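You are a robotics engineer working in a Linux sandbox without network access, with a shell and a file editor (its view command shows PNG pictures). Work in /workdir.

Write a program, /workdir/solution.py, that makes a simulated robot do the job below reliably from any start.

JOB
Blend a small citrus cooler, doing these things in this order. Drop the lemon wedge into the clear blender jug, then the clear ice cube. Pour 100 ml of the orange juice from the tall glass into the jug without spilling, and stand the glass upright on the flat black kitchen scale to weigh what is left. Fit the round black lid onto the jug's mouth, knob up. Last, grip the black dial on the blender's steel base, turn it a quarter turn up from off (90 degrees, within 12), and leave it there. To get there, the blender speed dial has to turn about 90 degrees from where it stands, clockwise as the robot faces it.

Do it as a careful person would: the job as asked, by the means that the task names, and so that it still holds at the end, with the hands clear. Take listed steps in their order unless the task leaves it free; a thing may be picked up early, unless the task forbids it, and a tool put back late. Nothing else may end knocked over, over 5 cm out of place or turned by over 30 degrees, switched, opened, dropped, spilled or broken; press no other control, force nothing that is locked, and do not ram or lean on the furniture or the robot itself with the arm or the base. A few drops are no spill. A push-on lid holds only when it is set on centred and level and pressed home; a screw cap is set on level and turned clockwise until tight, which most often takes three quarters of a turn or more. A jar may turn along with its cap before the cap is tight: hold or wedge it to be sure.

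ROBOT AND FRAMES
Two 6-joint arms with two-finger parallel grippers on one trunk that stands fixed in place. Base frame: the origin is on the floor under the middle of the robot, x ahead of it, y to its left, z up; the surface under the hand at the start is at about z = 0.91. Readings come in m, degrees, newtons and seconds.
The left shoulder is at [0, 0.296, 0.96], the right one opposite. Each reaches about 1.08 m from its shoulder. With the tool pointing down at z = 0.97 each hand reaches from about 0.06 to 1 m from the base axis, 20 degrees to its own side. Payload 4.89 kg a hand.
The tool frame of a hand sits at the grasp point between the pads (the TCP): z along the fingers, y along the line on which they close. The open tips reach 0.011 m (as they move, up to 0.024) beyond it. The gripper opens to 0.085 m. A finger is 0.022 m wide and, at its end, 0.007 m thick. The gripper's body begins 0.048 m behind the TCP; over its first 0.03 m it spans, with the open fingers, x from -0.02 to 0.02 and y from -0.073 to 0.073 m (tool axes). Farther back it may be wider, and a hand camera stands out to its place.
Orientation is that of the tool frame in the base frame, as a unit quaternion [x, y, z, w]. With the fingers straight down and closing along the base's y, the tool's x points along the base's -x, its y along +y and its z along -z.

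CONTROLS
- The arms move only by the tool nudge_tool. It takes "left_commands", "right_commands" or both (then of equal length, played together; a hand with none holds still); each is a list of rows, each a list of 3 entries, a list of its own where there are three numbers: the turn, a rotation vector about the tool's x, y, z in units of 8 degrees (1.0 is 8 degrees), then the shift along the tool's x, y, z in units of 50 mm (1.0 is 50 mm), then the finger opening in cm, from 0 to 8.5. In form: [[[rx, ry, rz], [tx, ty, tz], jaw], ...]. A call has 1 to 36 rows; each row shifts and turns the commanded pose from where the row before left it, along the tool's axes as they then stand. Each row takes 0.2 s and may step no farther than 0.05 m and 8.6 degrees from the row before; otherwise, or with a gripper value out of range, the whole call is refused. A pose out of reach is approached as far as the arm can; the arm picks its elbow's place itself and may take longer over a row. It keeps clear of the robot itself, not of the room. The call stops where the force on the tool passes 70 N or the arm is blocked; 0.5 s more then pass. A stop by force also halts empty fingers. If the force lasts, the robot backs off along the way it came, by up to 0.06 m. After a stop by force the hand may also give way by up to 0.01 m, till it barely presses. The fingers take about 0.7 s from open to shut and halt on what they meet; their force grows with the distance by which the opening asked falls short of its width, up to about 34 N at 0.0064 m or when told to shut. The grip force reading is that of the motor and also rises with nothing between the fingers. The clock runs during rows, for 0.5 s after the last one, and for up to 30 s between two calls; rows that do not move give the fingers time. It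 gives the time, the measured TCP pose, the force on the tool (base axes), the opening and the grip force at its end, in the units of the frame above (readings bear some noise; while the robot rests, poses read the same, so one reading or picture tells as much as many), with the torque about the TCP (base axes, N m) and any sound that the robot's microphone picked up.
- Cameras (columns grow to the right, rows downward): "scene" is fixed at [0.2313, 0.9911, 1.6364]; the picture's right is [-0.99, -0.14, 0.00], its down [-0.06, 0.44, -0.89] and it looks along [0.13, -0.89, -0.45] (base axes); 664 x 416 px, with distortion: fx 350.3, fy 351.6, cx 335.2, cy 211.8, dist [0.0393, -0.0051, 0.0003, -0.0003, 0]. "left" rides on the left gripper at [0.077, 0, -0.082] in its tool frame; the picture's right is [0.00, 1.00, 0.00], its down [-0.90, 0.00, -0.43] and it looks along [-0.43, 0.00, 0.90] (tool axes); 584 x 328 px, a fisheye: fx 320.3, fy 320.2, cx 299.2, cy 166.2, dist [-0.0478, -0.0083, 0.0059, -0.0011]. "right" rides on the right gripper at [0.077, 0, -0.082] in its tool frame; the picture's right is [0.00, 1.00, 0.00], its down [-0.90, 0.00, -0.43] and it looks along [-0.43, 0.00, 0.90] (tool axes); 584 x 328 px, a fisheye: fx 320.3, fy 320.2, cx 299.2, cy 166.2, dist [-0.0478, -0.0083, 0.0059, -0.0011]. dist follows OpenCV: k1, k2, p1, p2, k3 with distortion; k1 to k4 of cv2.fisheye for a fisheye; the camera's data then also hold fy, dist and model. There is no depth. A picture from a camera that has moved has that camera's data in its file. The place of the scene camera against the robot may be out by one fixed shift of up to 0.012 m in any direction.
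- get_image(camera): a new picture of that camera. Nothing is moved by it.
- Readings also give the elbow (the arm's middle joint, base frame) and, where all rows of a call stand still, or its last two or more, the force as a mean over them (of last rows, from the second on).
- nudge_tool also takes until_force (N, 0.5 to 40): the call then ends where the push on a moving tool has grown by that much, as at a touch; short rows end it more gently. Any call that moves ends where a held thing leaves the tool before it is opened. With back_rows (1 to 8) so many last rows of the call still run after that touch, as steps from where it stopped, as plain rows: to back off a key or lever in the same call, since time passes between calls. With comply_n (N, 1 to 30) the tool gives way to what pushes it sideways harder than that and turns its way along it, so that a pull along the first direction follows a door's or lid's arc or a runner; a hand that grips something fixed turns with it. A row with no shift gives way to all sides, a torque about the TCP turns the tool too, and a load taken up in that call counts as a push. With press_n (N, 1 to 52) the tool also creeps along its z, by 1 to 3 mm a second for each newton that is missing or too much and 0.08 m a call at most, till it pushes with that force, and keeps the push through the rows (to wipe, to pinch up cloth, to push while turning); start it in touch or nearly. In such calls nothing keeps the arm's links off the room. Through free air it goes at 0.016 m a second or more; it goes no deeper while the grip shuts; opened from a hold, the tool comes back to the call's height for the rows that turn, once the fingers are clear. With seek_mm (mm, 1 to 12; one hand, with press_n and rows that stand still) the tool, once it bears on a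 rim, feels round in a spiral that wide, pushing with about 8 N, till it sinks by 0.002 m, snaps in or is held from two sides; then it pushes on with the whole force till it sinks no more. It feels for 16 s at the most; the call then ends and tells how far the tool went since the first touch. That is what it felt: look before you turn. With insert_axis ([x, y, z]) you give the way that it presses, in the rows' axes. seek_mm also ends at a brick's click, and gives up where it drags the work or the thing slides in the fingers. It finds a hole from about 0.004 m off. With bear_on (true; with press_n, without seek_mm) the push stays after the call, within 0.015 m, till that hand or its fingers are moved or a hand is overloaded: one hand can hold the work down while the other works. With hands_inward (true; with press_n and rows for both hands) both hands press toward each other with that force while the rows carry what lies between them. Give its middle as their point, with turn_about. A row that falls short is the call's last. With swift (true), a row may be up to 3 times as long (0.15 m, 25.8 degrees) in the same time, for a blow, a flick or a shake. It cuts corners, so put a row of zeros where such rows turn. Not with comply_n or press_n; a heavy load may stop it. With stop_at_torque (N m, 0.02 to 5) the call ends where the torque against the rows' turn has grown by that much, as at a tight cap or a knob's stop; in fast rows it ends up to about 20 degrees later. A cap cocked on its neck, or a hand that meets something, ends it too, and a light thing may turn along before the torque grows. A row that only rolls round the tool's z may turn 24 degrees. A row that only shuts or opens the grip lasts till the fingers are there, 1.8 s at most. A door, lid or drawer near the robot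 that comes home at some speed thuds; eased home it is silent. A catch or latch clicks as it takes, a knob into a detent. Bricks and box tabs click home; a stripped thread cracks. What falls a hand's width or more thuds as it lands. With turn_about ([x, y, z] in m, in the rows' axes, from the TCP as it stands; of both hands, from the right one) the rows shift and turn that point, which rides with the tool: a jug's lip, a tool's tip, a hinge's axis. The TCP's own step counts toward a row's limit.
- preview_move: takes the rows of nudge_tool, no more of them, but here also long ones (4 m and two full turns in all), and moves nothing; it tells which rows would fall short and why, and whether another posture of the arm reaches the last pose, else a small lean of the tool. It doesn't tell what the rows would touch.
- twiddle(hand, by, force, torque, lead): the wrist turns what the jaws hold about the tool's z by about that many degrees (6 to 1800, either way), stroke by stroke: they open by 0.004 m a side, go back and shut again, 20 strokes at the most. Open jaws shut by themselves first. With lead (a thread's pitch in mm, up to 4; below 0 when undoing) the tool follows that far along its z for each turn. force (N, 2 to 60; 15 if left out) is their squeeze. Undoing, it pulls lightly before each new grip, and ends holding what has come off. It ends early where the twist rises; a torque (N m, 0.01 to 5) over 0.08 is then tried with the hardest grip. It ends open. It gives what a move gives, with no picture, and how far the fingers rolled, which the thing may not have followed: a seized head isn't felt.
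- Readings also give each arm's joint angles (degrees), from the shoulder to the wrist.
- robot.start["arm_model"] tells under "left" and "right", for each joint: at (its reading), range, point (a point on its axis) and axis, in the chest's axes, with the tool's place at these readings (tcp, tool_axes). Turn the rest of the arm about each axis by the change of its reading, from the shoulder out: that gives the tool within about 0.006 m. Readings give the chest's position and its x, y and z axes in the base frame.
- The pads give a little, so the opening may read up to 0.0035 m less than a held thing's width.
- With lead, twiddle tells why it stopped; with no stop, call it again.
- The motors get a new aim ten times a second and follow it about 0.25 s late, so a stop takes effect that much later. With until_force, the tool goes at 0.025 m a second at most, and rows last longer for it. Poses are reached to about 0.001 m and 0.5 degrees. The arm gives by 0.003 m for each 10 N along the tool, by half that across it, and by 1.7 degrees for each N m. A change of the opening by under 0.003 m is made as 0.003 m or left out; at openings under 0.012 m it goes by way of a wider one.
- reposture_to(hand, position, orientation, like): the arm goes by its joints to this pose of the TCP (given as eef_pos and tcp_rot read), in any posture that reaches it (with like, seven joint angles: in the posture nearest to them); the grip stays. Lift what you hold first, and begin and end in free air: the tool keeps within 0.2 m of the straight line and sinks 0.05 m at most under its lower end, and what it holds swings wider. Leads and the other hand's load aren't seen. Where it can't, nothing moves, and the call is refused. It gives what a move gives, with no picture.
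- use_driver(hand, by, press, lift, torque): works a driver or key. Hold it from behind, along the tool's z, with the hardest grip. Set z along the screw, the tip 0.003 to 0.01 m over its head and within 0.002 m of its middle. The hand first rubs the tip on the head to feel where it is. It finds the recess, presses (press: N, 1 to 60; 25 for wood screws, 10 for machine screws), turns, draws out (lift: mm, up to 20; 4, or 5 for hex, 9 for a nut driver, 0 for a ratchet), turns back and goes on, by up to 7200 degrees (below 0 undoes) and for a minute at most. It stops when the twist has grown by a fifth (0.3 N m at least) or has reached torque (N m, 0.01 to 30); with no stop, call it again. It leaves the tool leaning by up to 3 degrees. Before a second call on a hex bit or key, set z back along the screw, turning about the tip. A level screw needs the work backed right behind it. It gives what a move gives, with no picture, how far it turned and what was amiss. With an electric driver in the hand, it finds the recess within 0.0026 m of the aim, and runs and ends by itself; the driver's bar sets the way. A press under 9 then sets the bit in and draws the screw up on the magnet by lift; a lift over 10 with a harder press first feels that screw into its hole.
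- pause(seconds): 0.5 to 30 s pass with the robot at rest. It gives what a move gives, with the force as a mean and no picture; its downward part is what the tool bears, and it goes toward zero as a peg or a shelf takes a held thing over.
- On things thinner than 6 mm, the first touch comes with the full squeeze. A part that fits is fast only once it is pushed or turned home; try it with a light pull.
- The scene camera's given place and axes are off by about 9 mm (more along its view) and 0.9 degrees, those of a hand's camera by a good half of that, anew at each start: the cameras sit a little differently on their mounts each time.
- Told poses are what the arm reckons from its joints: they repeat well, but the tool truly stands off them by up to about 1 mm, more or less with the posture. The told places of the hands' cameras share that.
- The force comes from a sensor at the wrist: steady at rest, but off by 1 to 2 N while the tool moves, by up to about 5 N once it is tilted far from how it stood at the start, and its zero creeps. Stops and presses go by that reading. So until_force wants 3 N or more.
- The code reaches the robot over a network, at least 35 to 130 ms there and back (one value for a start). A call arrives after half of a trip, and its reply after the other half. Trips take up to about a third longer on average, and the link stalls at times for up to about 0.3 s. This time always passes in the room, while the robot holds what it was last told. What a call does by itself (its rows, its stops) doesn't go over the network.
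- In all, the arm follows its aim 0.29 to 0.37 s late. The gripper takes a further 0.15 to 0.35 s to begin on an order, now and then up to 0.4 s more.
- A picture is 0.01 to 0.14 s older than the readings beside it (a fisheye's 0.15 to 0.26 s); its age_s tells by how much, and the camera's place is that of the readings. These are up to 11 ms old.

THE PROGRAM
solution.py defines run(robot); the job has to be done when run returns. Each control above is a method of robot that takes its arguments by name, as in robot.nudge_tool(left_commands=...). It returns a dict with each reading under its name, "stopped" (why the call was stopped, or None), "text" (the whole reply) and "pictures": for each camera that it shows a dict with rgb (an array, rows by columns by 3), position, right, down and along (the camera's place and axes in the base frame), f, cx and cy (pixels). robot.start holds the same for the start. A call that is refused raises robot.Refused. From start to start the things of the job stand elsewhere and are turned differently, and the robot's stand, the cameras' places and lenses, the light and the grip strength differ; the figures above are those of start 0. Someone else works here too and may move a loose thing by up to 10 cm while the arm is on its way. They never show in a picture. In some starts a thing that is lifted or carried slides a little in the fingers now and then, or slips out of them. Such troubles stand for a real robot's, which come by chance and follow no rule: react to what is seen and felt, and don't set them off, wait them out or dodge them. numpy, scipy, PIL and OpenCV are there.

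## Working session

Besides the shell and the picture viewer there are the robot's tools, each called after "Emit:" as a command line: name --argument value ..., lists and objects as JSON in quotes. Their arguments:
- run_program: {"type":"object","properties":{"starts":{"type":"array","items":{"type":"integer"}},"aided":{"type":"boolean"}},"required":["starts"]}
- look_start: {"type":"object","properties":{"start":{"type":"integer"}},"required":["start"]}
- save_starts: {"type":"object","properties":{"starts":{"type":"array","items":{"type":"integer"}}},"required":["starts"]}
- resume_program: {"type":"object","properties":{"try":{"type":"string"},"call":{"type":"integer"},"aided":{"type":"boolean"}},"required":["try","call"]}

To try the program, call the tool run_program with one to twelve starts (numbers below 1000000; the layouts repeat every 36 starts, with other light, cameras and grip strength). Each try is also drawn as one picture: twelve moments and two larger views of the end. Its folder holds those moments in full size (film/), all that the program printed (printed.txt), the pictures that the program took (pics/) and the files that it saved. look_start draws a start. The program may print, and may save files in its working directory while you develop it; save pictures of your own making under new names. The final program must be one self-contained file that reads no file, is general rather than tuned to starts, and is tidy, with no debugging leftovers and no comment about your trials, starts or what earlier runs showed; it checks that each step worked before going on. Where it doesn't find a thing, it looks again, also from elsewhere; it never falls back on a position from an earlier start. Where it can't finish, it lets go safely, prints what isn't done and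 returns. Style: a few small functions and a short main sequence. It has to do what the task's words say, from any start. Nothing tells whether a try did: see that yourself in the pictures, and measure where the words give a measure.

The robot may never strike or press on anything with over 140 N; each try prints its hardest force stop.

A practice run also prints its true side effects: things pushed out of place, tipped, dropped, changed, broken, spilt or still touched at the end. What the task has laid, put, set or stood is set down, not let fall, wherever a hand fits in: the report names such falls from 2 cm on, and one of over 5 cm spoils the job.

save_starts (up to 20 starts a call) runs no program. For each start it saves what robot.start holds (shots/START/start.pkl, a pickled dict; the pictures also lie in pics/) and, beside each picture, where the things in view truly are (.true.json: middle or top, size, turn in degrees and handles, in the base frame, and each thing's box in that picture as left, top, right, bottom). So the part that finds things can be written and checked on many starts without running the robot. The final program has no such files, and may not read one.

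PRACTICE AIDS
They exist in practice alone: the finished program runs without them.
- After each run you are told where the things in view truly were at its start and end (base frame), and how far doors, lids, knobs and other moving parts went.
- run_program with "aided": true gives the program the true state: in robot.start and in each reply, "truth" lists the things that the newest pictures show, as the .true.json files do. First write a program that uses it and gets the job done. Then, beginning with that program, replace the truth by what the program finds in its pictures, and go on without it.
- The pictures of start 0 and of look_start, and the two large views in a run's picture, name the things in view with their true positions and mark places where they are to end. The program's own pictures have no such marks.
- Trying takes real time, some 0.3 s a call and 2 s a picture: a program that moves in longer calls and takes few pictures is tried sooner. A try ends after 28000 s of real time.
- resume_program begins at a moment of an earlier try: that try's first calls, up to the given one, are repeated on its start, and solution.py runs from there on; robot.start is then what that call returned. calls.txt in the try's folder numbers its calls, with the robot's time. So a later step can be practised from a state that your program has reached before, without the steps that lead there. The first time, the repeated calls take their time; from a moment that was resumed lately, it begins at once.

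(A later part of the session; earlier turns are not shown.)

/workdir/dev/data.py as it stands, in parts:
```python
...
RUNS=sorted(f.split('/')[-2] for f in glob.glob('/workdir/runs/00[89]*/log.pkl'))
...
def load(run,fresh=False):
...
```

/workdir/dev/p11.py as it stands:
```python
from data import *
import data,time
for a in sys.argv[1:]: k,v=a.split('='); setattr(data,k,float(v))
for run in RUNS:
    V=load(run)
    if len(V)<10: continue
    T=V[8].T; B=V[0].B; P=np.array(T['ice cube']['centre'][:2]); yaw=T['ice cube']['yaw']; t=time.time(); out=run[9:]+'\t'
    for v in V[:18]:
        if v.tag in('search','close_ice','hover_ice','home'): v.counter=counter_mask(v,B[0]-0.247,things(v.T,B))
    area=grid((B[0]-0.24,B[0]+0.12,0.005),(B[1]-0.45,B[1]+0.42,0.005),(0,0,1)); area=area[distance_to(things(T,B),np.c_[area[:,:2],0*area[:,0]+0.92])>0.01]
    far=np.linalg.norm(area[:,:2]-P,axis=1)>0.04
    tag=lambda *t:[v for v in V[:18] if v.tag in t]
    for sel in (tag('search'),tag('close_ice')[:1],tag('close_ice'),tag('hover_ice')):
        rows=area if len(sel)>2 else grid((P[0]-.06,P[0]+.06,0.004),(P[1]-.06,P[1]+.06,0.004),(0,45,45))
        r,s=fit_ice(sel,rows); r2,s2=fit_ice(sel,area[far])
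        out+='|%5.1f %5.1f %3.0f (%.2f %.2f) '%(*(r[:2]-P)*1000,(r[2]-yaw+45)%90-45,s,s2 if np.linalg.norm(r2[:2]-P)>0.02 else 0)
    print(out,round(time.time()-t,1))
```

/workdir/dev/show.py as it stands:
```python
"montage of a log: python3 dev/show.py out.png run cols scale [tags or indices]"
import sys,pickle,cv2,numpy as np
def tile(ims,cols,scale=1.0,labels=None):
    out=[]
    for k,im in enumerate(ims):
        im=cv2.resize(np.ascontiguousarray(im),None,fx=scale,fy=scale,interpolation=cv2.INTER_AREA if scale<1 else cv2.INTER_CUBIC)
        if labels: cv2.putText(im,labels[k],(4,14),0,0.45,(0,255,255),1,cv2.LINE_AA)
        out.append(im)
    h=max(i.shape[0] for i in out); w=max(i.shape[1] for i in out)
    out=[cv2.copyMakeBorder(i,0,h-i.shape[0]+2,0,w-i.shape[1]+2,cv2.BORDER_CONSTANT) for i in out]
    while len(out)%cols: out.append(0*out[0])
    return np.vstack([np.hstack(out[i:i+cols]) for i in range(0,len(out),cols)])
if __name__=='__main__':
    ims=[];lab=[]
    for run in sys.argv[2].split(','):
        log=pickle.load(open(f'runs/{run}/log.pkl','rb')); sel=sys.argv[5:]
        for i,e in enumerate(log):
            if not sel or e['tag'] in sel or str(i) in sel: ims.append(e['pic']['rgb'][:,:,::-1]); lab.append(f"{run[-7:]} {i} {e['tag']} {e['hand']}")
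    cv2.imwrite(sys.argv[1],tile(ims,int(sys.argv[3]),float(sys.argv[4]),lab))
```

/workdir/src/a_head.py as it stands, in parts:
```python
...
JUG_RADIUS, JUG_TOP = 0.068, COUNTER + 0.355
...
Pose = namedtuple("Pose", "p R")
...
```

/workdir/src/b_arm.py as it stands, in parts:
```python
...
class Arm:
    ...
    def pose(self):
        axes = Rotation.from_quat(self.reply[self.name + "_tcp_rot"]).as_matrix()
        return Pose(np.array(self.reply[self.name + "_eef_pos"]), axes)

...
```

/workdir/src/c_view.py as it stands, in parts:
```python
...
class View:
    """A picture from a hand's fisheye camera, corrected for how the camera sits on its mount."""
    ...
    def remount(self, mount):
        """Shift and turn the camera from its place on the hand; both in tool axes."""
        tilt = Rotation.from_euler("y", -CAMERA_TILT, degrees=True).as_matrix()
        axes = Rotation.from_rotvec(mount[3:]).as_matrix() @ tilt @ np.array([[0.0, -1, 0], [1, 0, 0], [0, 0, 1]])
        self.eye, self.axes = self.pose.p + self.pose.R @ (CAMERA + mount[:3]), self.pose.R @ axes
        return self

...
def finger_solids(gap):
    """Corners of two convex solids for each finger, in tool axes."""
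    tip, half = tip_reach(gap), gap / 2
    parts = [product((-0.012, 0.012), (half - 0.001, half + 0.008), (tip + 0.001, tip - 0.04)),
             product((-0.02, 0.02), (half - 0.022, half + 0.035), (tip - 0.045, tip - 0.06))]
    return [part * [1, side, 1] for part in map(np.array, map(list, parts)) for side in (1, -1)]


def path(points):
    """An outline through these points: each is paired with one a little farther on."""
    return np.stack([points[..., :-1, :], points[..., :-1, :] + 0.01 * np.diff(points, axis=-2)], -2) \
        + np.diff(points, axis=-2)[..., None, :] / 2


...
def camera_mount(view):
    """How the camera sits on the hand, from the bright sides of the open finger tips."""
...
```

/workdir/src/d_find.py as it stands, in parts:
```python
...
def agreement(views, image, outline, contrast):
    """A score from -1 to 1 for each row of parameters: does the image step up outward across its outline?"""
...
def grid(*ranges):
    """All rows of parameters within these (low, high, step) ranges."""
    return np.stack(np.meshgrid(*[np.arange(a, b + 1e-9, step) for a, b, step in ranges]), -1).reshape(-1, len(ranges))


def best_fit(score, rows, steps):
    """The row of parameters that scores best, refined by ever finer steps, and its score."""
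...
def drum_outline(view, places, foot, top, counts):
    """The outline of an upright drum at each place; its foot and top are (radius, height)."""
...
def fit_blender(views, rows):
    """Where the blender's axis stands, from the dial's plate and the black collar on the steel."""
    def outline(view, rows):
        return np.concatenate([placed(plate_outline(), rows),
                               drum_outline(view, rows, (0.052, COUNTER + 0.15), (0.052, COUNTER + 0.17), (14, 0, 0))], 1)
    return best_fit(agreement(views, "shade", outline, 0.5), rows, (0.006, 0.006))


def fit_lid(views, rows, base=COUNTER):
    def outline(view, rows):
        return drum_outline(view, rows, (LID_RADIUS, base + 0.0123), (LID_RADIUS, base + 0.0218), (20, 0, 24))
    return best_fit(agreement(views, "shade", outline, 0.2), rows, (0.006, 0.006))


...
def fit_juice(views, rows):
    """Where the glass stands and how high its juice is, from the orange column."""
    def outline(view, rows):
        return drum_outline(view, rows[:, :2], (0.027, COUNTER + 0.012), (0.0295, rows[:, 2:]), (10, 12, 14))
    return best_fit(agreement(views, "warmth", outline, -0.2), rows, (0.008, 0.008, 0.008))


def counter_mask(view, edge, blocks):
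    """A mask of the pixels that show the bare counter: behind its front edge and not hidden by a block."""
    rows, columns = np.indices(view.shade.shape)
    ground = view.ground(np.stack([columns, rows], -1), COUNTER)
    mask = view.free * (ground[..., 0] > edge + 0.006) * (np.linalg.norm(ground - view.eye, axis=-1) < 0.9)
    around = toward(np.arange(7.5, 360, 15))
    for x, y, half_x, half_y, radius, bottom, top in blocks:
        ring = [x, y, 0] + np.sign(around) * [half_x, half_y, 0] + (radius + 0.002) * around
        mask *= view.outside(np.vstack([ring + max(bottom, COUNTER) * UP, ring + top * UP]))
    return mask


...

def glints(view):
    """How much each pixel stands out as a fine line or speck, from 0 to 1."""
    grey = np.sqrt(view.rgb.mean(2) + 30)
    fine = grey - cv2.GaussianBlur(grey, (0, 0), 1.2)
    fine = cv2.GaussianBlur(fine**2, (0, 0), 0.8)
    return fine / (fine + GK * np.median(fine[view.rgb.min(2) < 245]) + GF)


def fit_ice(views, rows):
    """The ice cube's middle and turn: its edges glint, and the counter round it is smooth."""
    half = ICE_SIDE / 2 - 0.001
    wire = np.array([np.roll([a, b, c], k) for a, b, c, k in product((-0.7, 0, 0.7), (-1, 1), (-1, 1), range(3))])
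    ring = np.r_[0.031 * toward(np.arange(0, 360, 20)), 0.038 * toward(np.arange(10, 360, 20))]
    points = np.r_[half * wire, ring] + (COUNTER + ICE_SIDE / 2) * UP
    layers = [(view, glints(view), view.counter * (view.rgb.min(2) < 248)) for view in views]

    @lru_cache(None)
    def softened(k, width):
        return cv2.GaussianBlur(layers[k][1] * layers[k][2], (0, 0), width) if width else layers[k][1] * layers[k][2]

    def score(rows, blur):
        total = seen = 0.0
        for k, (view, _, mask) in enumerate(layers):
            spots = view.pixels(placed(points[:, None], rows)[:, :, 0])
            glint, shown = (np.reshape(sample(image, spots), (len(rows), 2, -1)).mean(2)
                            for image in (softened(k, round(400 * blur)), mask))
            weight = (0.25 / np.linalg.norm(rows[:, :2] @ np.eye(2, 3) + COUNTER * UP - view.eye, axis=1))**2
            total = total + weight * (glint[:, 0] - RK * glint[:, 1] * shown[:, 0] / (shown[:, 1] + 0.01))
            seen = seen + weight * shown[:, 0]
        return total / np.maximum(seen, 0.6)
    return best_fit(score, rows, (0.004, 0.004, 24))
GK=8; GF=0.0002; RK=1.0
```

View /workdir/dev/v.png

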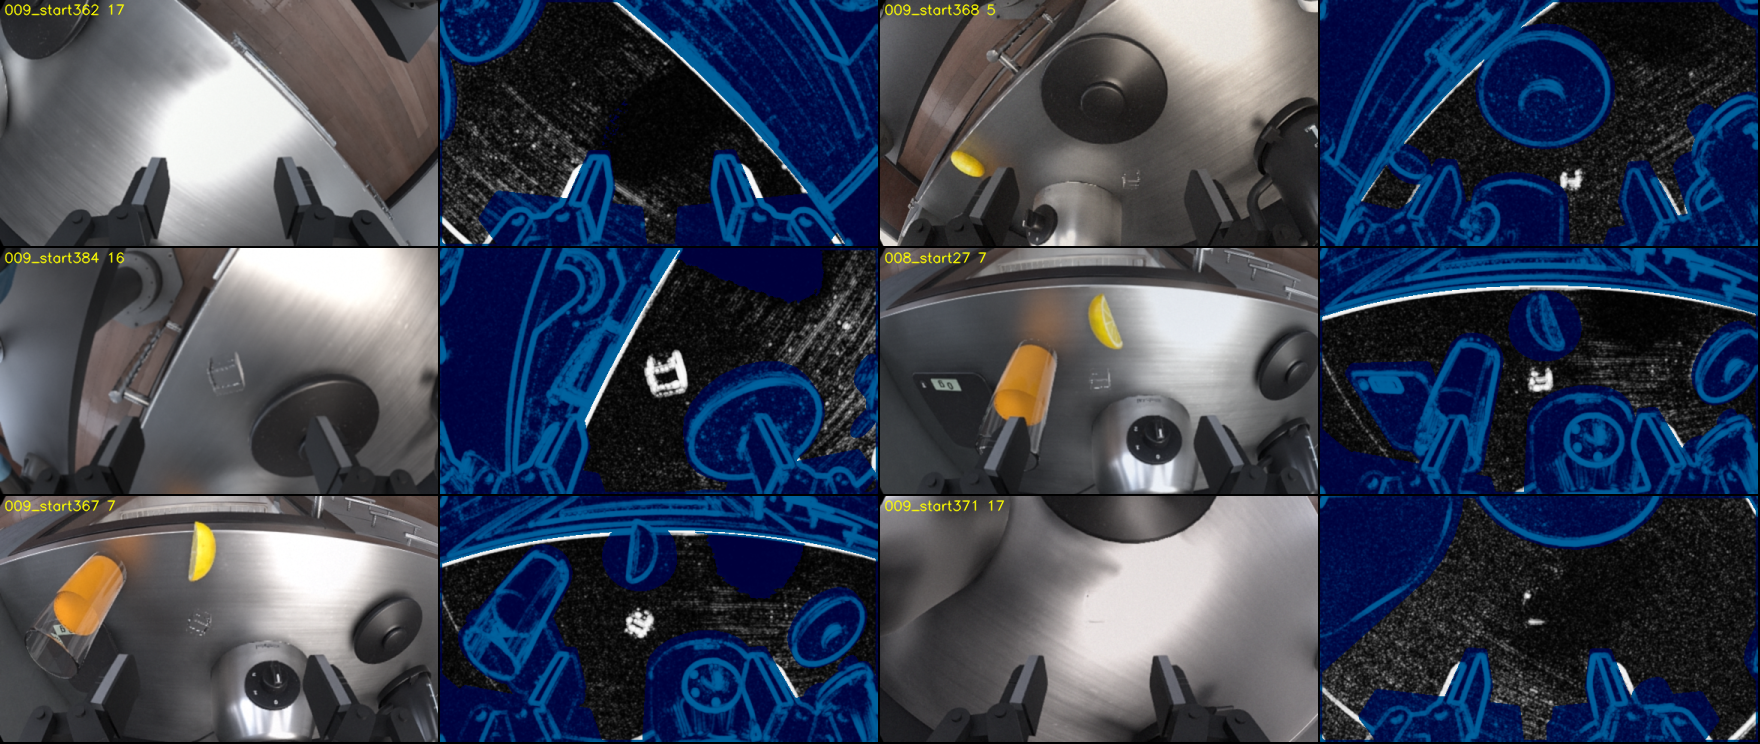

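```bash
cd /workdir && python3 - <<'EOF'
s=open('src/c_view.py').read()
old=s[s.index("    parts = [product((-0.012"):s.index("def path(")]
s=s.replace(old,'''    parts = [[(x, half + y, tip - z) for x in (-width, width) for y, z in section] for width, section in [
        (0.012, [(-0.001, -0.001), (0.008, -0.001), (0.022, 0.04), (-0.001, 0.04)]),
        (0.02, [(-0.022, 0.045), (0.035, 0.045), (0.05, 0.065), (-0.022, 0.065)])]]
    return [np.array(part) * [1, side, 1] for part in parts for side in (1, -1)]


''')
open('src/c_view.py','w').write(s)
s=open('src/d_find.py').read()
s=s.replace("edge + 0.006)","edge + 0.009)").replace("    return mask\n","    return cv2.erode(mask, np.ones((3, 3)))\n")
s=s.replace("mask = view.free * (ground","mask = view.free * (ground")
old=s[s.index("def glints(view):"):s.index("def fit_ice(")]
s=s.replace(old,'''def glints(view):
    """How much each pixel of the bare counter stands out as a fine line, from 0 to 1, and where that can be told."""
    grey = np.sqrt(view.rgb.mean(2) + 30)
    fine = cv2.GaussianBlur((grey - cv2.GaussianBlur(grey, (0, 0), 1.2))**2, (0, 0), GB)
    glare = view.rgb.min(2) > max(0.97 * np.percentile(view.rgb.min(2), 99.8), 180)
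    shown = view.counter * ~glare
    return shown * fine / (fine + GK * np.median(fine[~glare]) + GF), shown


''')
s=s.replace("layers = [(view, glints(view), view.counter * (view.rgb.min(2) < 248)) for view in views]","layers = [(view, *glints(view)) for view in views]")
s=s.replace("cv2.GaussianBlur(layers[k][1] * layers[k][2], (0, 0), width) if width else layers[k][1] * layers[k][2]","cv2.GaussianBlur(layers[k][1], (0, 0), width) if width else layers[k][1]")
s=s.replace("GK=8;","GK=8; GB=0.8;")
open('src/d_find.py','w').write(s)
EOF
cd dev; python3 p11.py GK=25 GF=0.0005 GB=0.6 > o1 & python3 p11.py GK=60 GF=0.001 GB=0.6 RK=1.5 > o2; wait; cat o1 o2
```

```text
19	|  0.5  -0.7   8 (0.26 0.09) |  1.5   1.0   3 (0.60 0.16) |  1.3   1.0   3 (0.52 0.16) |  0.3  -0.2 -14 (0.62 0.13)  2.2
22	| -0.5  -0.2 -10 (0.51 0.07) | -0.2  -0.5  -2 (0.49 0.08) | -0.2  -0.2  -1 (0.49 0.11) | -3.5   0.0   6 (0.34 0.12)  2.1
27	|  0.8  -0.2  -0 (0.42 0.11) | -0.2   2.5  -0 (0.68 0.16) |  0.8   0.8   7 (0.55 0.16) | -0.5   2.0   1 (0.58 0.33)  2.1
361	|  0.3  -0.5  -3 (0.44 0.06) | -1.7   0.3  -6 (0.52 0.06) |  0.5  -0.2   2 (0.51 0.11) |  0.5   0.3   0 (0.36 0.10)  2.2
362	|  0.5  -0.7   6 (0.45 0.07) |  0.0  -0.7   8 (0.55 0.08) |  0.0  -1.7  -4 (0.58 0.09) |-20.7 -16.5  -1 (0.05 0.10)  2.1
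367	| -0.2  -0.7 -16 (0.46 0.07) | -1.0  -0.5  10 (0.52 0.24) | -0.5   1.0   4 (0.45 0.24) |-10.7   4.8  14 (0.47 0.23)  2.0
368	| -0.5  -2.7  -2 (0.35 0.05) | -0.5   0.3   1 (0.35 0.22) | -1.0   1.3   6 (0.33 0.19) |  0.0   0.3  -5 (0.43 0.19)  2.1
369	| -0.2   1.3 -12 (0.43 0.08) |  0.0  -1.0   1 (0.39 0.06) | -0.2  -0.5   2 (0.37 0.08) |  0.3   0.5   4 (0.32 0.12)  2.1
371	| -3.2  -2.7  14 (0.34 0.06) | -1.0   0.0   5 (0.53 0.12) | -0.2   0.3   0 (0.40 0.11) | -8.0  -0.5  23 (0.17 0.09)  2.1
376	| -1.7   0.8  -0 (0.50 0.07) |  0.3  -0.3   6 (0.52 0.18) | -0.2  -0.3   2 (0.54 0.14) | -0.2   0.3  -2 (0.49 0.10)  2.1
378	|  1.0   0.8  -8 (0.38 0.09) | -1.7  -0.7  -4 (0.41 0.05) | -0.5   0.3   4 (0.39 0.06) | -1.2   1.0  -5 (0.28 0.04)  2.1
384	|  0.3  -1.7   8 (0.40 0.08) |  0.0  -1.5  -4 (0.46 0.11) |  0.5  -1.2  -7 (0.53 0.10) |  0.0  -1.0  -6 (0.50 0.12)  2.1
390	|  0.8  -0.5   4 (0.43 0.08) |  0.0  -0.2   7 (0.56 0.07) | -0.7  -0.2   1 (0.46 0.09) | 40.8  29.5 -28 (0.06 0.09)  2.0
391	| -1.0  -1.5  -2 (0.52 0.07) | -8.2   2.0  18 (0.55 0.07) | -8.2   2.3  16 (0.54 0.07) | -6.2   2.8   4 (0.66 0.08)  2.0
19	|  0.5  -0.7   8 (0.15 0.06) |  1.0   0.0   4 (0.46 0.16) |  0.8   0.3   3 (0.39 0.16) |  0.3  -0.2 -14 (0.47 0.10)  2.2
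22	| -1.0   0.8 -10 (0.38 0.03) | -0.2  -0.5  -2 (0.36 0.04) | -0.2  -0.5  -2 (0.36 0.05) | -5.2   0.3  -2 (0.24 0.06)  2.1
27	|  0.8  -0.2  -0 (0.30 0.04) | -0.2   2.5  -0 (0.56 0.12) |  1.0   0.8   7 (0.43 0.08) |  1.5   2.0  -6 (0.47 0.11)  2.2
361	| -4.2   0.3 -15 (0.31 0.02) |  2.5   0.0  -4 (0.40 0.04) |  1.0  -0.2   0 (0.38 0.04) |  0.8   0.0  -3 (0.24 0.05)  2.2
362	|  1.0  -0.5   6 (0.32 0.04) |  0.0  -1.7  -4 (0.42 0.03) |  0.0  -1.5  -4 (0.45 0.04) |-35.0 -40.5 -16 (0.02 0.04)  2.1
367	|  0.0  -1.0 -16 (0.34 0.03) | -0.7  -0.7  10 (0.39 0.14) | -0.5   1.0   4 (0.33 0.14) |-12.7   4.5  16 (0.37 0.17)  2.1
368	| -0.2  -2.7  -2 (0.23 0.02) | -0.5   0.3   1 (0.24 0.19) | -1.0   1.3   6 (0.22 0.16) | -5.0   6.5  -0 (0.35 0.15)  2.1
369	|  0.0   1.3 -12 (0.29 0.03) |  0.5  -1.2   1 (0.27 0.03) | -0.2  -0.5   2 (0.25 0.03) |  0.0  -0.2   1 (0.22 0.07)  2.2
371	| -3.2  -2.7  14 (0.22 0.02) | -0.8   0.0   5 (0.40 0.10) |  0.0   1.0   2 (0.29 0.09) | -2.0   1.8   6 (0.13 0.03)  2.1
376	| -1.7   0.3  -2 (0.37 0.05) |  0.0  -0.5   4 (0.40 0.16) | -0.2  -0.3   2 (0.42 0.08) | -0.2   0.0  -2 (0.39 0.05)  2.1
378	|  2.2   1.0   6 (0.27 0.06) | -2.0  -1.5  13 (0.28 0.03) | -0.5   0.3   4 (0.27 0.04) | -1.2   1.0  -5 (0.18 0.03)  2.3
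384	|  1.0  -1.2   5 (0.28 0.03) |  0.5  -1.5  -6 (0.33 0.06) |  0.5  -1.2  -7 (0.40 0.05) |  0.0  -1.0  -6 (0.36 0.06)  2.2
390	|  1.0  -0.5   4 (0.31 0.03) | -0.5  -0.5   1 (0.41 0.03) | -0.7  -0.5  -0 (0.33 0.08) | 40.8  29.5 -28 (0.03 0.04)  2.1
391	| -0.8  -1.5  -2 (0.39 0.03) | -8.2   2.0  18 (0.42 0.02) | -8.2   2.3  16 (0.41 0.03) | -8.7   3.5  12 (0.58 0.03)  2.1
```

```bash
cd /workdir && sed -i 's/seen = seen + weight \* shown\[:, 0\]/seen = seen + weight * np.sqrt(shown[:, 0])/; s/GK=8; GB=0.8; GF=0.0002; RK=1.0/GK=30; GB=0.6; GF=0.0005; RK=1.3/' src/d_find.py && cd dev && sed -i 's/        out+=.|%5.1f/        if s2>0.13 and np.linalg.norm(r2[:2]-P)>0.02: print("   false",sel[0].i,len(sel),r2[:2]-B[:2],round(s2,2))\n&/' p11.py && python3 p11.py
```

```text
   false 15 1 [-0.221  0.183] 0.17
   false 15 2 [-0.221  0.183] 0.17
19	|  0.5  -0.7   8 (0.22 0.07) |  1.5   1.0   3 (0.54 0.17) |  1.3   1.0   3 (0.47 0.17) |  1.0   0.5  -8 (0.50 0.12)  2.1
22	| -1.3   0.5 -10 (0.44 0.04) | -0.2  -0.5  -2 (0.46 0.07) | -0.2  -0.2  -1 (0.46 0.08) | -3.5   0.0   6 (0.31 0.08)  1.9
   false 15 1 [-0.2237 -0.2647] 0.15
   false 15 2 [-0.224 -0.476] 0.14
27	|  0.3  -0.2   1 (0.38 0.05) | -0.2   2.5  -0 (0.66 0.15) |  0.8   0.8   7 (0.53 0.14) | -0.5   2.0   1 (0.53 0.12)  1.9
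361	|  0.3  -0.5  -3 (0.38 0.03) |  2.5   0.0  -3 (0.49 0.06) |  0.5  -0.2   2 (0.48 0.08) |  0.5   0.3   0 (0.33 0.08)  1.9
362	|  0.3  -1.0   6 (0.41 0.04) |  0.0  -0.7   8 (0.52 0.06) |  0.0  -1.7  -4 (0.55 0.08) |-20.7 -16.5  -1 (0.03 0.07)  1.9
   false 15 1 [-0.2395 -0.2762] 0.21
   false 15 2 [-0.2395 -0.2762] 0.21
   false 17 1 [-0.1842 -0.341 ] 0.22
367	| -0.2  -1.0 -16 (0.43 0.05) | -0.7  -0.5  10 (0.48 0.21) | -0.5   1.0   4 (0.40 0.21) |-11.2   4.5  16 (0.44 0.22)  1.9
   false 15 1 [-0.2255  0.0768] 0.19
   false 15 2 [-0.224   0.0013] 0.14
   false 17 1 [-0.2242  0.0845] 0.16
368	| -0.5  -2.7  -2 (0.29 0.02) | -0.5   0.3   1 (0.32 0.19) | -1.0   1.3   6 (0.30 0.14) |  0.0   0.3  -5 (0.40 0.16)  1.9
369	| -0.2   1.3 -12 (0.35 0.04) |  0.5  -1.2   1 (0.37 0.04) | -0.2  -0.5   2 (0.34 0.06) |  0.3   0.5   4 (0.29 0.10)  1.9
371	| -2.5  -0.7  -6 (0.28 0.04) | -0.8   0.0   5 (0.50 0.11) | -0.2   1.3   4 (0.38 0.09) | -2.8   2.0  11 (0.17 0.06)  1.9
   false 15 1 [-0.191   0.0983] 0.19
376	| -1.7   0.5  -2 (0.40 0.06) |  0.3  -0.3   6 (0.49 0.19) | -0.2  -0.3   2 (0.51 0.09) | -0.2   0.3  -2 (0.47 0.08)  1.9
378	|  2.3   1.0   6 (0.34 0.06) | -1.7  -0.7  -4 (0.36 0.04) | -0.5   0.3   4 (0.34 0.07) | -1.2   1.0  -5 (0.24 0.05)  1.9
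384	|  0.5  -1.5   6 (0.35 0.05) |  0.7  -1.7  -4 (0.43 0.08) |  0.5  -1.2  -7 (0.50 0.07) |  0.0  -1.0  -6 (0.46 0.09)  1.9
390	|  0.8  -0.5   4 (0.39 0.03) |  0.0  -0.2   7 (0.53 0.05) | -0.7  -0.5   1 (0.40 0.09) | 40.8  29.5 -28 (0.05 0.07)  1.9
391	| -0.8  -1.5  -2 (0.45 0.04) | -4.5  -1.0   8 (0.45 0.05) | -1.0  -1.5  -8 (0.46 0.04) | -6.0   2.3   2 (0.56 0.06)  1.9
```

```bash
cd /workdir && python3 dev/show.py dev/v.png 009_start362,009_start371,009_start390 5 0.6 jug lid lid_held lid_on dial 23 24 25 && sed -i 's/^GK=30.*//; s/(0, 0), GB)/(0, 0), 0.6)/; s/fine + GK \* np.median(fine\[~glare\]) + GF/fine + 30 * np.median(fine[~glare]) + 0.0005/; s/RK \* glint/1.3 * glint/' src/d_find.py
```

```text
(no output)
```

View /workdir/dev/v.png

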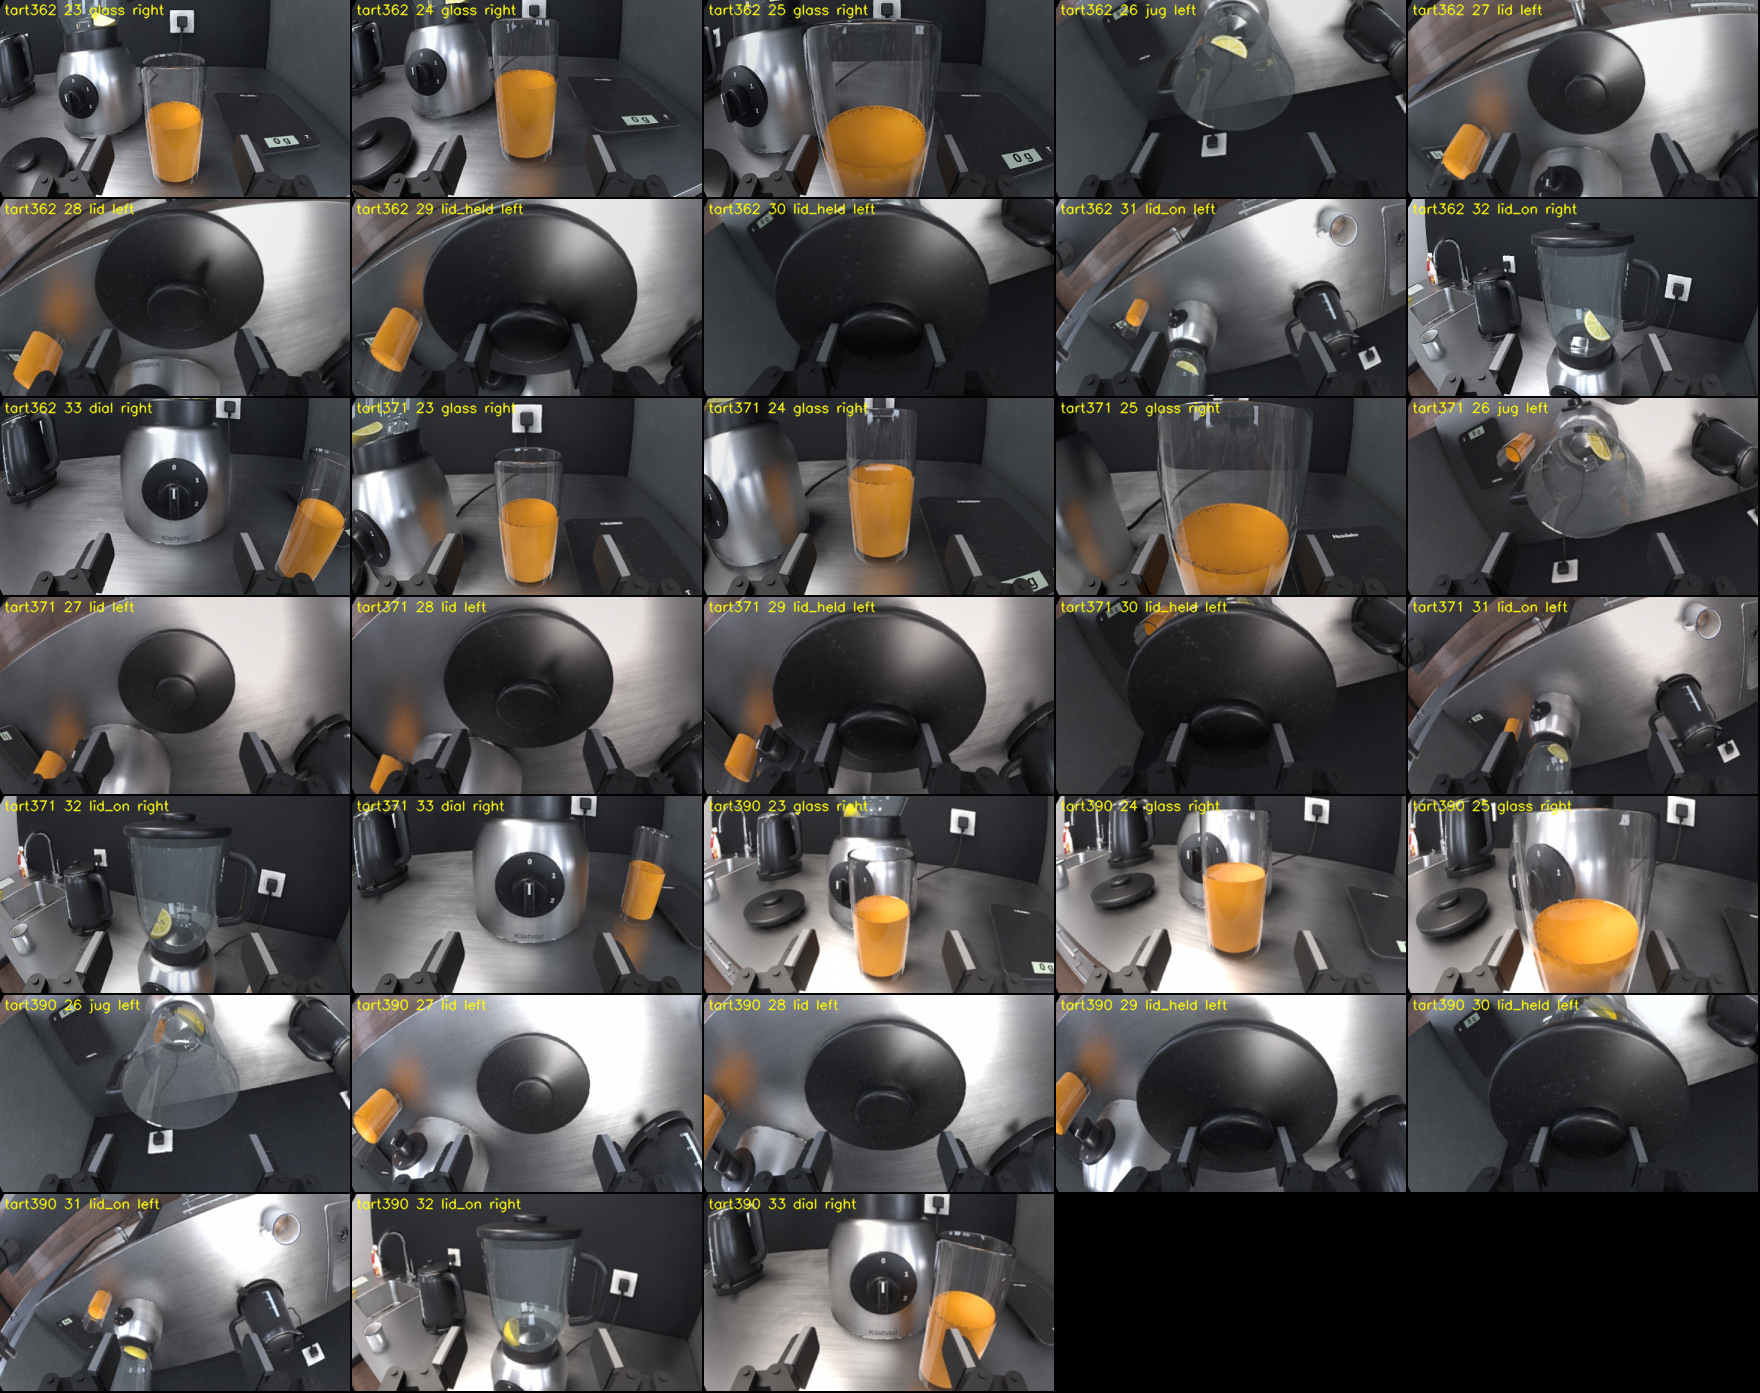

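```bash
cd /workdir/dev && cat > p13.py <<'EOF'
from data import *
def around(p,r,s): return grid((p[0]-r,p[0]+r,s),(p[1]-r,p[1]+r,s))
def fit_jug(views,rows,R=0.0680):
    def outline(view,rows): return drum_outline(view,rows,(R-0.004,JUG_TOP-0.05),(R,JUG_TOP),(0,5,30))
    return best_fit(agreement(views,"shade",outline,-0.08),rows,(0.003,0.003))
for run in RUNS:
    V=load(run)
    if len(V)<30: continue
    B=V[0].B[:2]; tag=lambda *t:[v for v in V if v.tag in t]; f=lambda r,b:'%5.1f %5.1f (%.2f) |'%(*((r[0][:2]-b[:2])*1000),r[1])
    out=run[9:]+'\t'
    out+=' Bl'+f(fit_blender([v for v in V[:28] if v.hand=='left' and v.tag not in('held',)],around(B,0.012,0.006)),B)
    out+=' Bd'+f(fit_blender(tag('dial'),around(B,0.012,0.006)),B)
    out+=' J'+f(fit_jug(tag('jug'),around(B,0.012,0.003)),B)
    P=np.array(V[26].T['blender lid']['centre'])
    for v in tag('lid'): out+=' L'+f(fit_lid([v],around(P,0.012,0.006)),P)
    v=tag('lid_held')[0]; P=np.array(v.T['blender lid']['centre']); out+=' H'+f(fit_lid([v],around(P,0.012,0.006),P[2]-0.0195),P)+'%.3f'%(P[2]-v.pose.p[2])
    G=np.array(V[22].T['tall glass']['centre'])
    for v in tag('glass')[:2]:
        r=fit_juice([v],grid((G[0]-.02,G[0]+.02,0.008),(G[1]-.02,G[1]+.02,0.008),(0.98,1.04,0.008))); out+=' G'+f(r,G)+'%.4f'%r[0][2]
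    print(out)
print(V[26].T['blender lid'],V[26].T['blender jug'],V[22].T['tall glass'])
EOF
python3 p13.py
```

```text
19	 Bl -0.2  -1.3 (0.49) | Bd  1.9   1.1 (0.65) | J  2.4  -2.2 (0.72) | L  0.2   0.0 (0.90) | L  0.6  -0.4 (0.79) | H  0.4  -0.2 (0.71) |-0.028 G -0.7  -0.5 (0.57) |1.0032 G -1.0  -1.0 (0.54) |1.0028
22	 Bl  1.1  -0.6 (0.51) | Bd -1.1   0.8 (0.50) | J  0.0  -2.3 (0.74) | L  0.0   0.2 (0.90) | L  0.0  -0.2 (0.80) | H -0.4  -0.6 (0.79) |-0.029 G -1.2   0.0 (0.50) |1.0015 G -2.5  -0.2 (0.60) |1.0015
27	 Bl  0.4   0.2 (0.56) | Bd  0.4   1.5 (0.65) | J  3.2  -1.5 (0.70) | L  0.0   0.4 (0.89) | L  0.7  -0.2 (0.82) | H  0.4   0.0 (0.79) |-0.028 G -2.0   2.3 (0.57) |1.0030 G -2.0   1.8 (0.55) |1.0022
361	 Bl  2.1  -0.8 (0.55) | Bd  1.1   0.6 (0.69) | J  3.9  -2.1 (0.85) | L -1.1   0.8 (0.90) | L  0.0  -0.6 (0.88) | H -0.2  -0.2 (0.79) |-0.029 G -2.0   0.3 (0.59) |1.0030 G -1.2   0.5 (0.56) |1.0028
362	 Bl -0.2  -0.2 (0.54) | Bd  0.4   0.8 (0.71) | J  2.1  -2.4 (0.75) | L  0.2  -0.8 (0.78) | L  0.0  -0.6 (0.77) | H -0.2   0.2 (0.87) |-0.028 G -2.3   0.8 (0.60) |1.0027 G -2.5   1.3 (0.58) |1.0023
367	 Bl -1.7  -0.2 (0.53) | Bd  1.5   0.6 (0.68) | J  3.2  -2.1 (0.71) | L -0.4   0.4 (0.91) | L  0.6   0.4 (0.83) | H  0.0  -0.2 (0.80) |-0.028 G -1.8  -0.2 (0.58) |1.0025 G -1.3  -0.2 (0.53) |1.0025
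368	 Bl -0.2  -0.7 (0.40) | Bd -0.8  -0.9 (0.66) | J  1.5  -0.7 (0.76) | L -1.1  -0.4 (0.91) | L -0.2  -0.2 (0.87) | H -1.1   0.6 (0.86) |-0.028 G -2.8  -1.5 (0.56) |1.0025 G -2.0  -1.7 (0.54) |1.0023
369	 Bl  1.5   0.6 (0.50) | Bd  1.9   0.4 (0.63) | J  2.6  -2.6 (0.73) | L -0.4   1.5 (0.88) | L  1.3   0.2 (0.81) | H  0.4  -0.2 (0.64) |-0.028 G -1.5   0.2 (0.53) |1.0027 G -1.0   0.5 (0.54) |1.0027
371	 Bl -0.9   0.8 (0.54) | Bd  1.1   1.1 (0.66) | J  3.0  -1.3 (0.57) | L -0.6   0.6 (0.88) | L -1.9  -0.4 (0.53) | H  0.6   0.8 (0.76) |-0.029 G -1.8   0.5 (0.60) |1.0027 G -1.3   0.5 (0.56) |1.0027
376	 Bl -0.9  -0.4 (0.62) | Bd -2.4   0.2 (0.54) | J  2.8  -2.6 (0.73) | L -0.4  -0.2 (0.90) | L  0.4  -0.2 (0.87) | H -0.6   0.0 (0.86) |-0.029 G -2.5   0.2 (0.61) |1.0023 G -2.8  -0.5 (0.58) |1.0017
378	 Bl  0.2   0.6 (0.53) | Bd  3.0   0.0 (0.65) | J  2.4  -1.5 (0.81) | L -0.7   0.2 (0.89) | L -0.2  -0.4 (0.82) | H -0.4   0.4 (0.78) |-0.028 G -0.2  -0.5 (0.58) |1.0035 G  0.5  -1.2 (0.56) |1.0032
384	 Bl  2.1   0.2 (0.46) | Bd -0.9   0.4 (0.65) | J  1.9  -1.9 (0.66) | L -0.2   0.6 (0.88) | L  0.2  -0.6 (0.82) | H -0.2   0.0 (0.77) |-0.029 G -2.5  -0.2 (0.60) |1.0025 G -2.5  -1.0 (0.56) |1.0020
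390	 Bl  0.9   0.6 (0.52) | Bd  1.5  -0.4 (0.65) | J  3.0  -0.6 (0.73) | L -0.4   0.0 (0.91) | L  0.0  -0.2 (0.86) | H  0.2   0.0 (0.79) |-0.029 G -1.3   0.8 (0.50) |1.0030 G  0.0  -0.8 (0.48) |1.0030
391	 Bl -0.2  -1.1 (0.57) | Bd  3.6   0.4 (0.60) | J  3.0  -1.7 (0.73) | L -0.6  -0.9 (0.92) | L  0.4  -0.9 (0.81) | H  0.2  -0.6 (0.70) |-0.028 G -1.8   1.7 (0.54) |1.0032 G -0.5   2.2 (0.49) |1.0030
{'name': 'blender lid', 'centre': [0.551, 0.386, 0.929], 'size': [0.148, 0.144, 0.039], 'yaw': 6.0, 'tilt': 0, 'foot_top_z': [0.91, 0.949], 'handles': [[0.551, 0.386, 0.943]]} {'name': 'blender jug', 'centre': [0.65, 0.045, 1.163], 'size': [0.19, 0.136, 0.205], 'yaw': -90.0, 'tilt': 0, 'foot_top_z': [1.06, 1.265], 'handles': [[0.65, -0.038, 1.187]]} {'name': 'tall glass', 'centre': [0.499, -0.065, 0.985], 'size': [0.064, 0.062, 0.15], 'yaw': -33.0, 'tilt': 0, 'foot_top_z': [0.91, 1.06]}
```

```bash
cd /workdir/dev && cat >> data.py <<'EOF'
def shot(n):
    import json
    st=pickle.load(open(f'/workdir/shots/{n}/start.pkl','rb')); T={}; V=[]
    for c in ['scene','left','right']:
        for t in json.load(open(f'/workdir/shots/{n}/pics/000_{c}.true.json'))['things']: T.setdefault(t['name'],t)
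    for h in('left','right'):
        v=View(st['pictures'][h],Pose(np.array(st[h+'_eef_pos']),Rotation.from_quat(st[h+'_tcp_rot']).as_matrix()),st[h+'_finger_gap'],np.zeros(6))
        v.mount=camera_mount(v); v.remount(v.mount); v.raw=st['pictures'][h]['rgb']; V.append(v)
    return V,T,np.array(T['blender speed dial']['pivot'][:2])+[0.081,0]
SHOTS=sorted(map(int,os.listdir('/workdir/shots')))
EOF
cat > p14.py <<'EOF'
from data import *
for n in SHOTS[int(sys.argv[1])::2]:
    V,T,B=shot(n); out='%d\t'%n
    P=np.array(T['blender lid']['centre'][:2]); G=np.array(T['tall glass']['centre'][:2])
    for nm,fn,rows,tr in (('B',fit_blender,grid((0.42,0.8,0.006),(-0.2,0.35,0.006)),B),('L',fit_lid,grid((0.28,0.75,0.006),(-0.35,0.6,0.006)),P),
        ('S',fit_scale,grid((0.4,0.75,0.008),(-0.5,0.1,0.008),(-12,12,12)),B+[-0.022,-0.32]),('G',fit_juice,grid((0.28,0.75,0.008),(-0.4,0.4,0.008),(0.99,1.03,0.02)),G)):
        r,s=fn(V,rows); r2,s2=fn(V,rows[np.linalg.norm(rows[:,:2]-tr,axis=1)>0.06])
        out+='%s %3.0f %.2f/%.2f  '%(nm,1000*np.linalg.norm(r[:2]-tr),s,s2 if np.linalg.norm(r2[:2]-tr)>0.03 else 0)
    print(out,'%.3f'%r[2],(V[0].mount[:3]*1000).round().astype(int),(V[1].mount[:3]*1000).round().astype(int))
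EOF
python3 p14.py 0 > o1 & python3 p14.py 1 > o2; wait; sort -n o1 o2
```

```text
0	B   2 0.49/0.17  L   1 0.95/0.41  S   1 0.72/0.21  G   2 0.54/0.29   1.002 [-5  3 12] [-2  1  6]
1	B   1 0.52/0.25  L   1 0.94/0.49  S   3 0.67/0.25  G   4 0.58/0.35   1.001 [ 0 -1  0] [ 5 -2  4]
2	B   1 0.53/0.21  L   4 0.68/0.51  S   0 0.75/0.22  G   2 0.60/0.35   1.002 [-1 -2 -3] [ 1 -7 -2]
3	B   2 0.53/0.29  L   0 0.93/0.50  S   1 0.66/0.25  G   2 0.53/0.32   1.003 [-7 -4  7] [ 7 -1  3]
4	B   1 0.60/0.37  L   1 0.84/0.57  S   1 0.70/0.25  G   1 0.64/0.33   1.000 [ 5 -2 -9] [-4  0  4]
5	B   2 0.48/0.16  L   1 0.95/0.44  S   2 0.71/0.22  G   5 0.55/0.26   0.999 [0 4 2] [-4  2  8]
6	B   3 0.46/0.19  L   3 0.88/0.45  S   2 0.65/0.24  G   5 0.52/0.35   1.008 [11 -1 -7] [2 0 3]
7	B   1 0.53/0.35  L   1 0.94/0.45  S   1 0.72/0.27  G   3 0.62/0.32   0.997 [6 1 0] [ 3 -2  0]
8	B   1 0.51/0.22  L   3 0.92/0.49  S   1 0.70/0.24  G   1 0.60/0.32   1.004 [ 0 -2  3] [ 1 -2 -2]
9	B   2 0.52/0.23  L   1 0.96/0.47  S   1 0.69/0.23  G   2 0.53/0.43   1.006 [  4   3 -10] [ 4 -4 -4]
10	B   2 0.57/0.30  L   1 0.94/0.54  S   2 0.67/0.26  G   4 0.60/0.37   1.000 [-2  3 16] [ 5  4 -2]
11	B   2 0.52/0.31  L   2 0.71/0.53  S   2 0.69/0.20  G  43 0.59/0.59   0.951 [-3 -4  6] [ 4  4 -2]
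12	B   3 0.48/0.18  L   1 0.96/0.48  S   2 0.72/0.25  G   3 0.53/0.35   1.010 [ 2 -1  1] [ 3 -5 -3]
13	B   3 0.52/0.20  L   3 0.89/0.38  S   3 0.67/0.30  G   0 0.62/0.32   1.004 [1 0 0] [-1 -3  7]
14	B   1 0.59/0.24  L   2 0.89/0.56  S   2 0.68/0.25  G   4 0.61/0.35   1.012 [-3 -2 -1] [ 7 -1 -9]
15	B   2 0.52/0.25  L   2 0.97/0.46  S   1 0.72/0.25  G   2 0.48/0.32   1.008 [-4 -4 -4] [-4 -5  1]
16	B   0 0.49/0.19  L   3 0.89/0.49  S   1 0.70/0.28  G   2 0.60/0.45   1.000 [-5  3  7] [-2  1  7]
17	B   1 0.49/0.19  L   2 0.94/0.42  S   1 0.74/0.27  G   4 0.51/0.25   1.009 [5 1 1] [-1  1  0]
18	B   2 0.45/0.27  L   2 0.95/0.41  S   1 0.60/0.22  G   5 0.56/0.21   1.006 [ 5 -3 -4] [3 1 3]
19	B   2 0.54/0.30  L   5 0.88/0.51  S   1 0.69/0.22  G   3 0.62/0.41   1.010 [-1  3  0] [-8  3 10]
20	B   1 0.56/0.28  L   3 0.77/0.51  S   1 0.70/0.22  G   1 0.58/0.46   1.003 [ 6  5 -9] [ 8 -5 -3]
21	B   1 0.63/0.29  L   3 0.87/0.50  S   1 0.74/0.24  G   6 0.58/0.54   1.003 [-1  0  4] [ 2 -2 -6]
22	B   1 0.48/0.18  L   2 0.80/0.43  S   1 0.68/0.25  G   1 0.56/0.32   1.003 [ 0 -1  5] [-1  3 10]
23	B   1 0.61/0.25  L   3 0.87/0.51  S   0 0.72/0.28  G   2 0.58/0.00   1.005 [-3 -2 -6] [-2 -6  3]
24	B   2 0.40/0.31  L   2 0.73/0.52  S   1 0.59/0.26  G   1 0.45/0.34   1.002 [-7  0  3] [ 1 -2  2]
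25	B   1 0.53/0.24  L   1 0.96/0.49  S   1 0.71/0.22  G   4 0.56/0.23   1.001 [-2  1  5] [3 3 4]
26	B   1 0.59/0.24  L   1 0.95/0.56  S   0 0.73/0.25  G   3 0.56/0.37   1.008 [-4 -1  2] [-8  1  3]
27	B   1 0.54/0.25  L   0 0.76/0.53  S   1 0.68/0.20  G   1 0.54/0.35   0.999 [-5  0  2] [-2 -4  5]
28	B   1 0.51/0.25  L   2 0.97/0.47  S   1 0.74/0.26  G   1 0.53/0.29   1.003 [-3  0  2] [-2  0 -1]
29	B   1 0.53/0.24  L   1 0.96/0.49  S   0 0.74/0.24  G   2 0.59/0.35   1.006 [ 4  2 -6] [-1 -4 -6]
30	B   2 0.48/0.20  L   2 0.96/0.48  S   1 0.75/0.24  G   2 0.55/0.40   1.001 [-4 -2 12] [-1  0  6]
31	B   2 0.59/0.31  L   2 0.90/0.64  S   2 0.69/0.28  G   3 0.61/0.35   1.004 [-8  0  5] [ 5 -4 -7]
32	B   1 0.51/0.23  L   3 0.72/0.51  S   1 0.70/0.21  G   1 0.59/0.24   1.003 [2 3 2] [ 4 -2 -5]
33	B   1 0.51/0.26  L   2 0.87/0.40  S   0 0.70/0.23  G   1 0.53/0.29   0.999 [-2  0  4] [-2  0  9]
34	B   1 0.48/0.18  L   1 0.96/0.44  S   1 0.72/0.29  G   2 0.62/0.34   1.004 [ 3  5 -5] [ 4 -1  0]
35	B   2 0.40/0.28  L   1 0.95/0.52  S   1 0.76/0.27  G   1 0.54/0.40   1.001 [ 4 -1 -1] [ 9  2 -7]
40	B   2 0.61/0.28  L   1 0.94/0.49  S   2 0.72/0.28  G   2 0.60/0.30   0.999 [-7  8  7] [-4 -3  2]
44	B   2 0.51/0.23  L   3 0.79/0.39  S   1 0.69/0.26  G   1 0.54/0.33   1.000 [ 5  3 -5] [-4  3 10]
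45	B   1 0.52/0.24  L   1 0.96/0.45  S   2 0.72/0.24  G   2 0.60/0.40   1.005 [-3  4  3] [10 -5  0]
47	B   1 0.56/0.29  L   4 0.81/0.61  S   2 0.71/0.21  G   4 0.62/0.56   1.006 [-5  3  3] [-1  2 -5]
49	B   3 0.54/0.18  L   1 0.93/0.40  S   3 0.69/0.31  G   2 0.63/0.33   1.002 [ 2 -4  3] [1 7 3]
55	B   1 0.54/0.31  L   5 0.88/0.47  S   1 0.73/0.22  G   2 0.63/0.38   1.006 [ 0 -2  0] [ 1 -5  5]
56	B   1 0.51/0.29  L   4 0.76/0.52  S   1 0.69/0.20  G   1 0.62/0.35   1.004 [ -1   2 -10] [ 5  3 -8]
57	B   1 0.60/0.33  L   3 0.90/0.66  S   2 0.72/0.25  G   7 0.57/0.49   0.996 [-2  6  3] [4 3 4]
62	B   1 0.58/0.28  L   1 0.95/0.47  S   2 0.75/0.28  G   5 0.58/0.36   1.006 [-4 -2  5] [-5  2  1]
81	B   2 0.53/0.22  L   2 0.96/0.47  S   3 0.68/0.25  G   3 0.55/0.39   1.001 [4 0 0] [ 0  2 -7]
83	B   2 0.54/0.28  L   4 0.75/0.53  S   2 0.68/0.20  G   3 0.60/0.57   1.004 [-3  1 -3] [-5 -2  1]
85	B   3 0.54/0.18  L   2 0.89/0.39  S   2 0.65/0.29  G   1 0.61/0.37   1.004 [1 4 4] [-5  4 -1]
91	B   1 0.54/0.24  L   1 0.96/0.47  S   0 0.72/0.24  G   1 0.60/0.33   1.004 [ 5  5 -1] [-3  0  3]
117	B   1 0.51/0.24  L   2 0.92/0.48  S   3 0.63/0.25  G   4 0.58/0.39   1.005 [ 1  2 -6] [-6  3  2]
121	B   2 0.51/0.29  L   5 0.93/0.45  S   1 0.60/0.33  G   4 0.58/0.22   1.008 [ 4  0 -6] [-4 -1  7]
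157	B   2 0.48/0.20  L   3 0.91/0.48  S   1 0.70/0.29  G   2 0.64/0.36   1.006 [-3  0  1] [ 1 -6  7]
193	B   2 0.53/0.20  L   2 0.92/0.41  S   1 0.71/0.30  G   2 0.64/0.22   1.006 [-6 -2  4] [0 1 0]
229	B   1 0.51/0.28  L   1 0.92/0.52  S   3 0.59/0.33  G   3 0.64/0.31   1.008 [-2  3 -1] [-8 -5 12]
265	B   3 0.51/0.20  L   1 0.86/0.39  S   2 0.64/0.26  G   1 0.61/0.38   1.007 [ 5  2 10] [-1  2  9]
373	B   2 0.52/0.25  L   0 0.91/0.50  S   2 0.62/0.33  G   2 0.60/0.00   1.010 [3 2 6] [ 3  0 -1]
```

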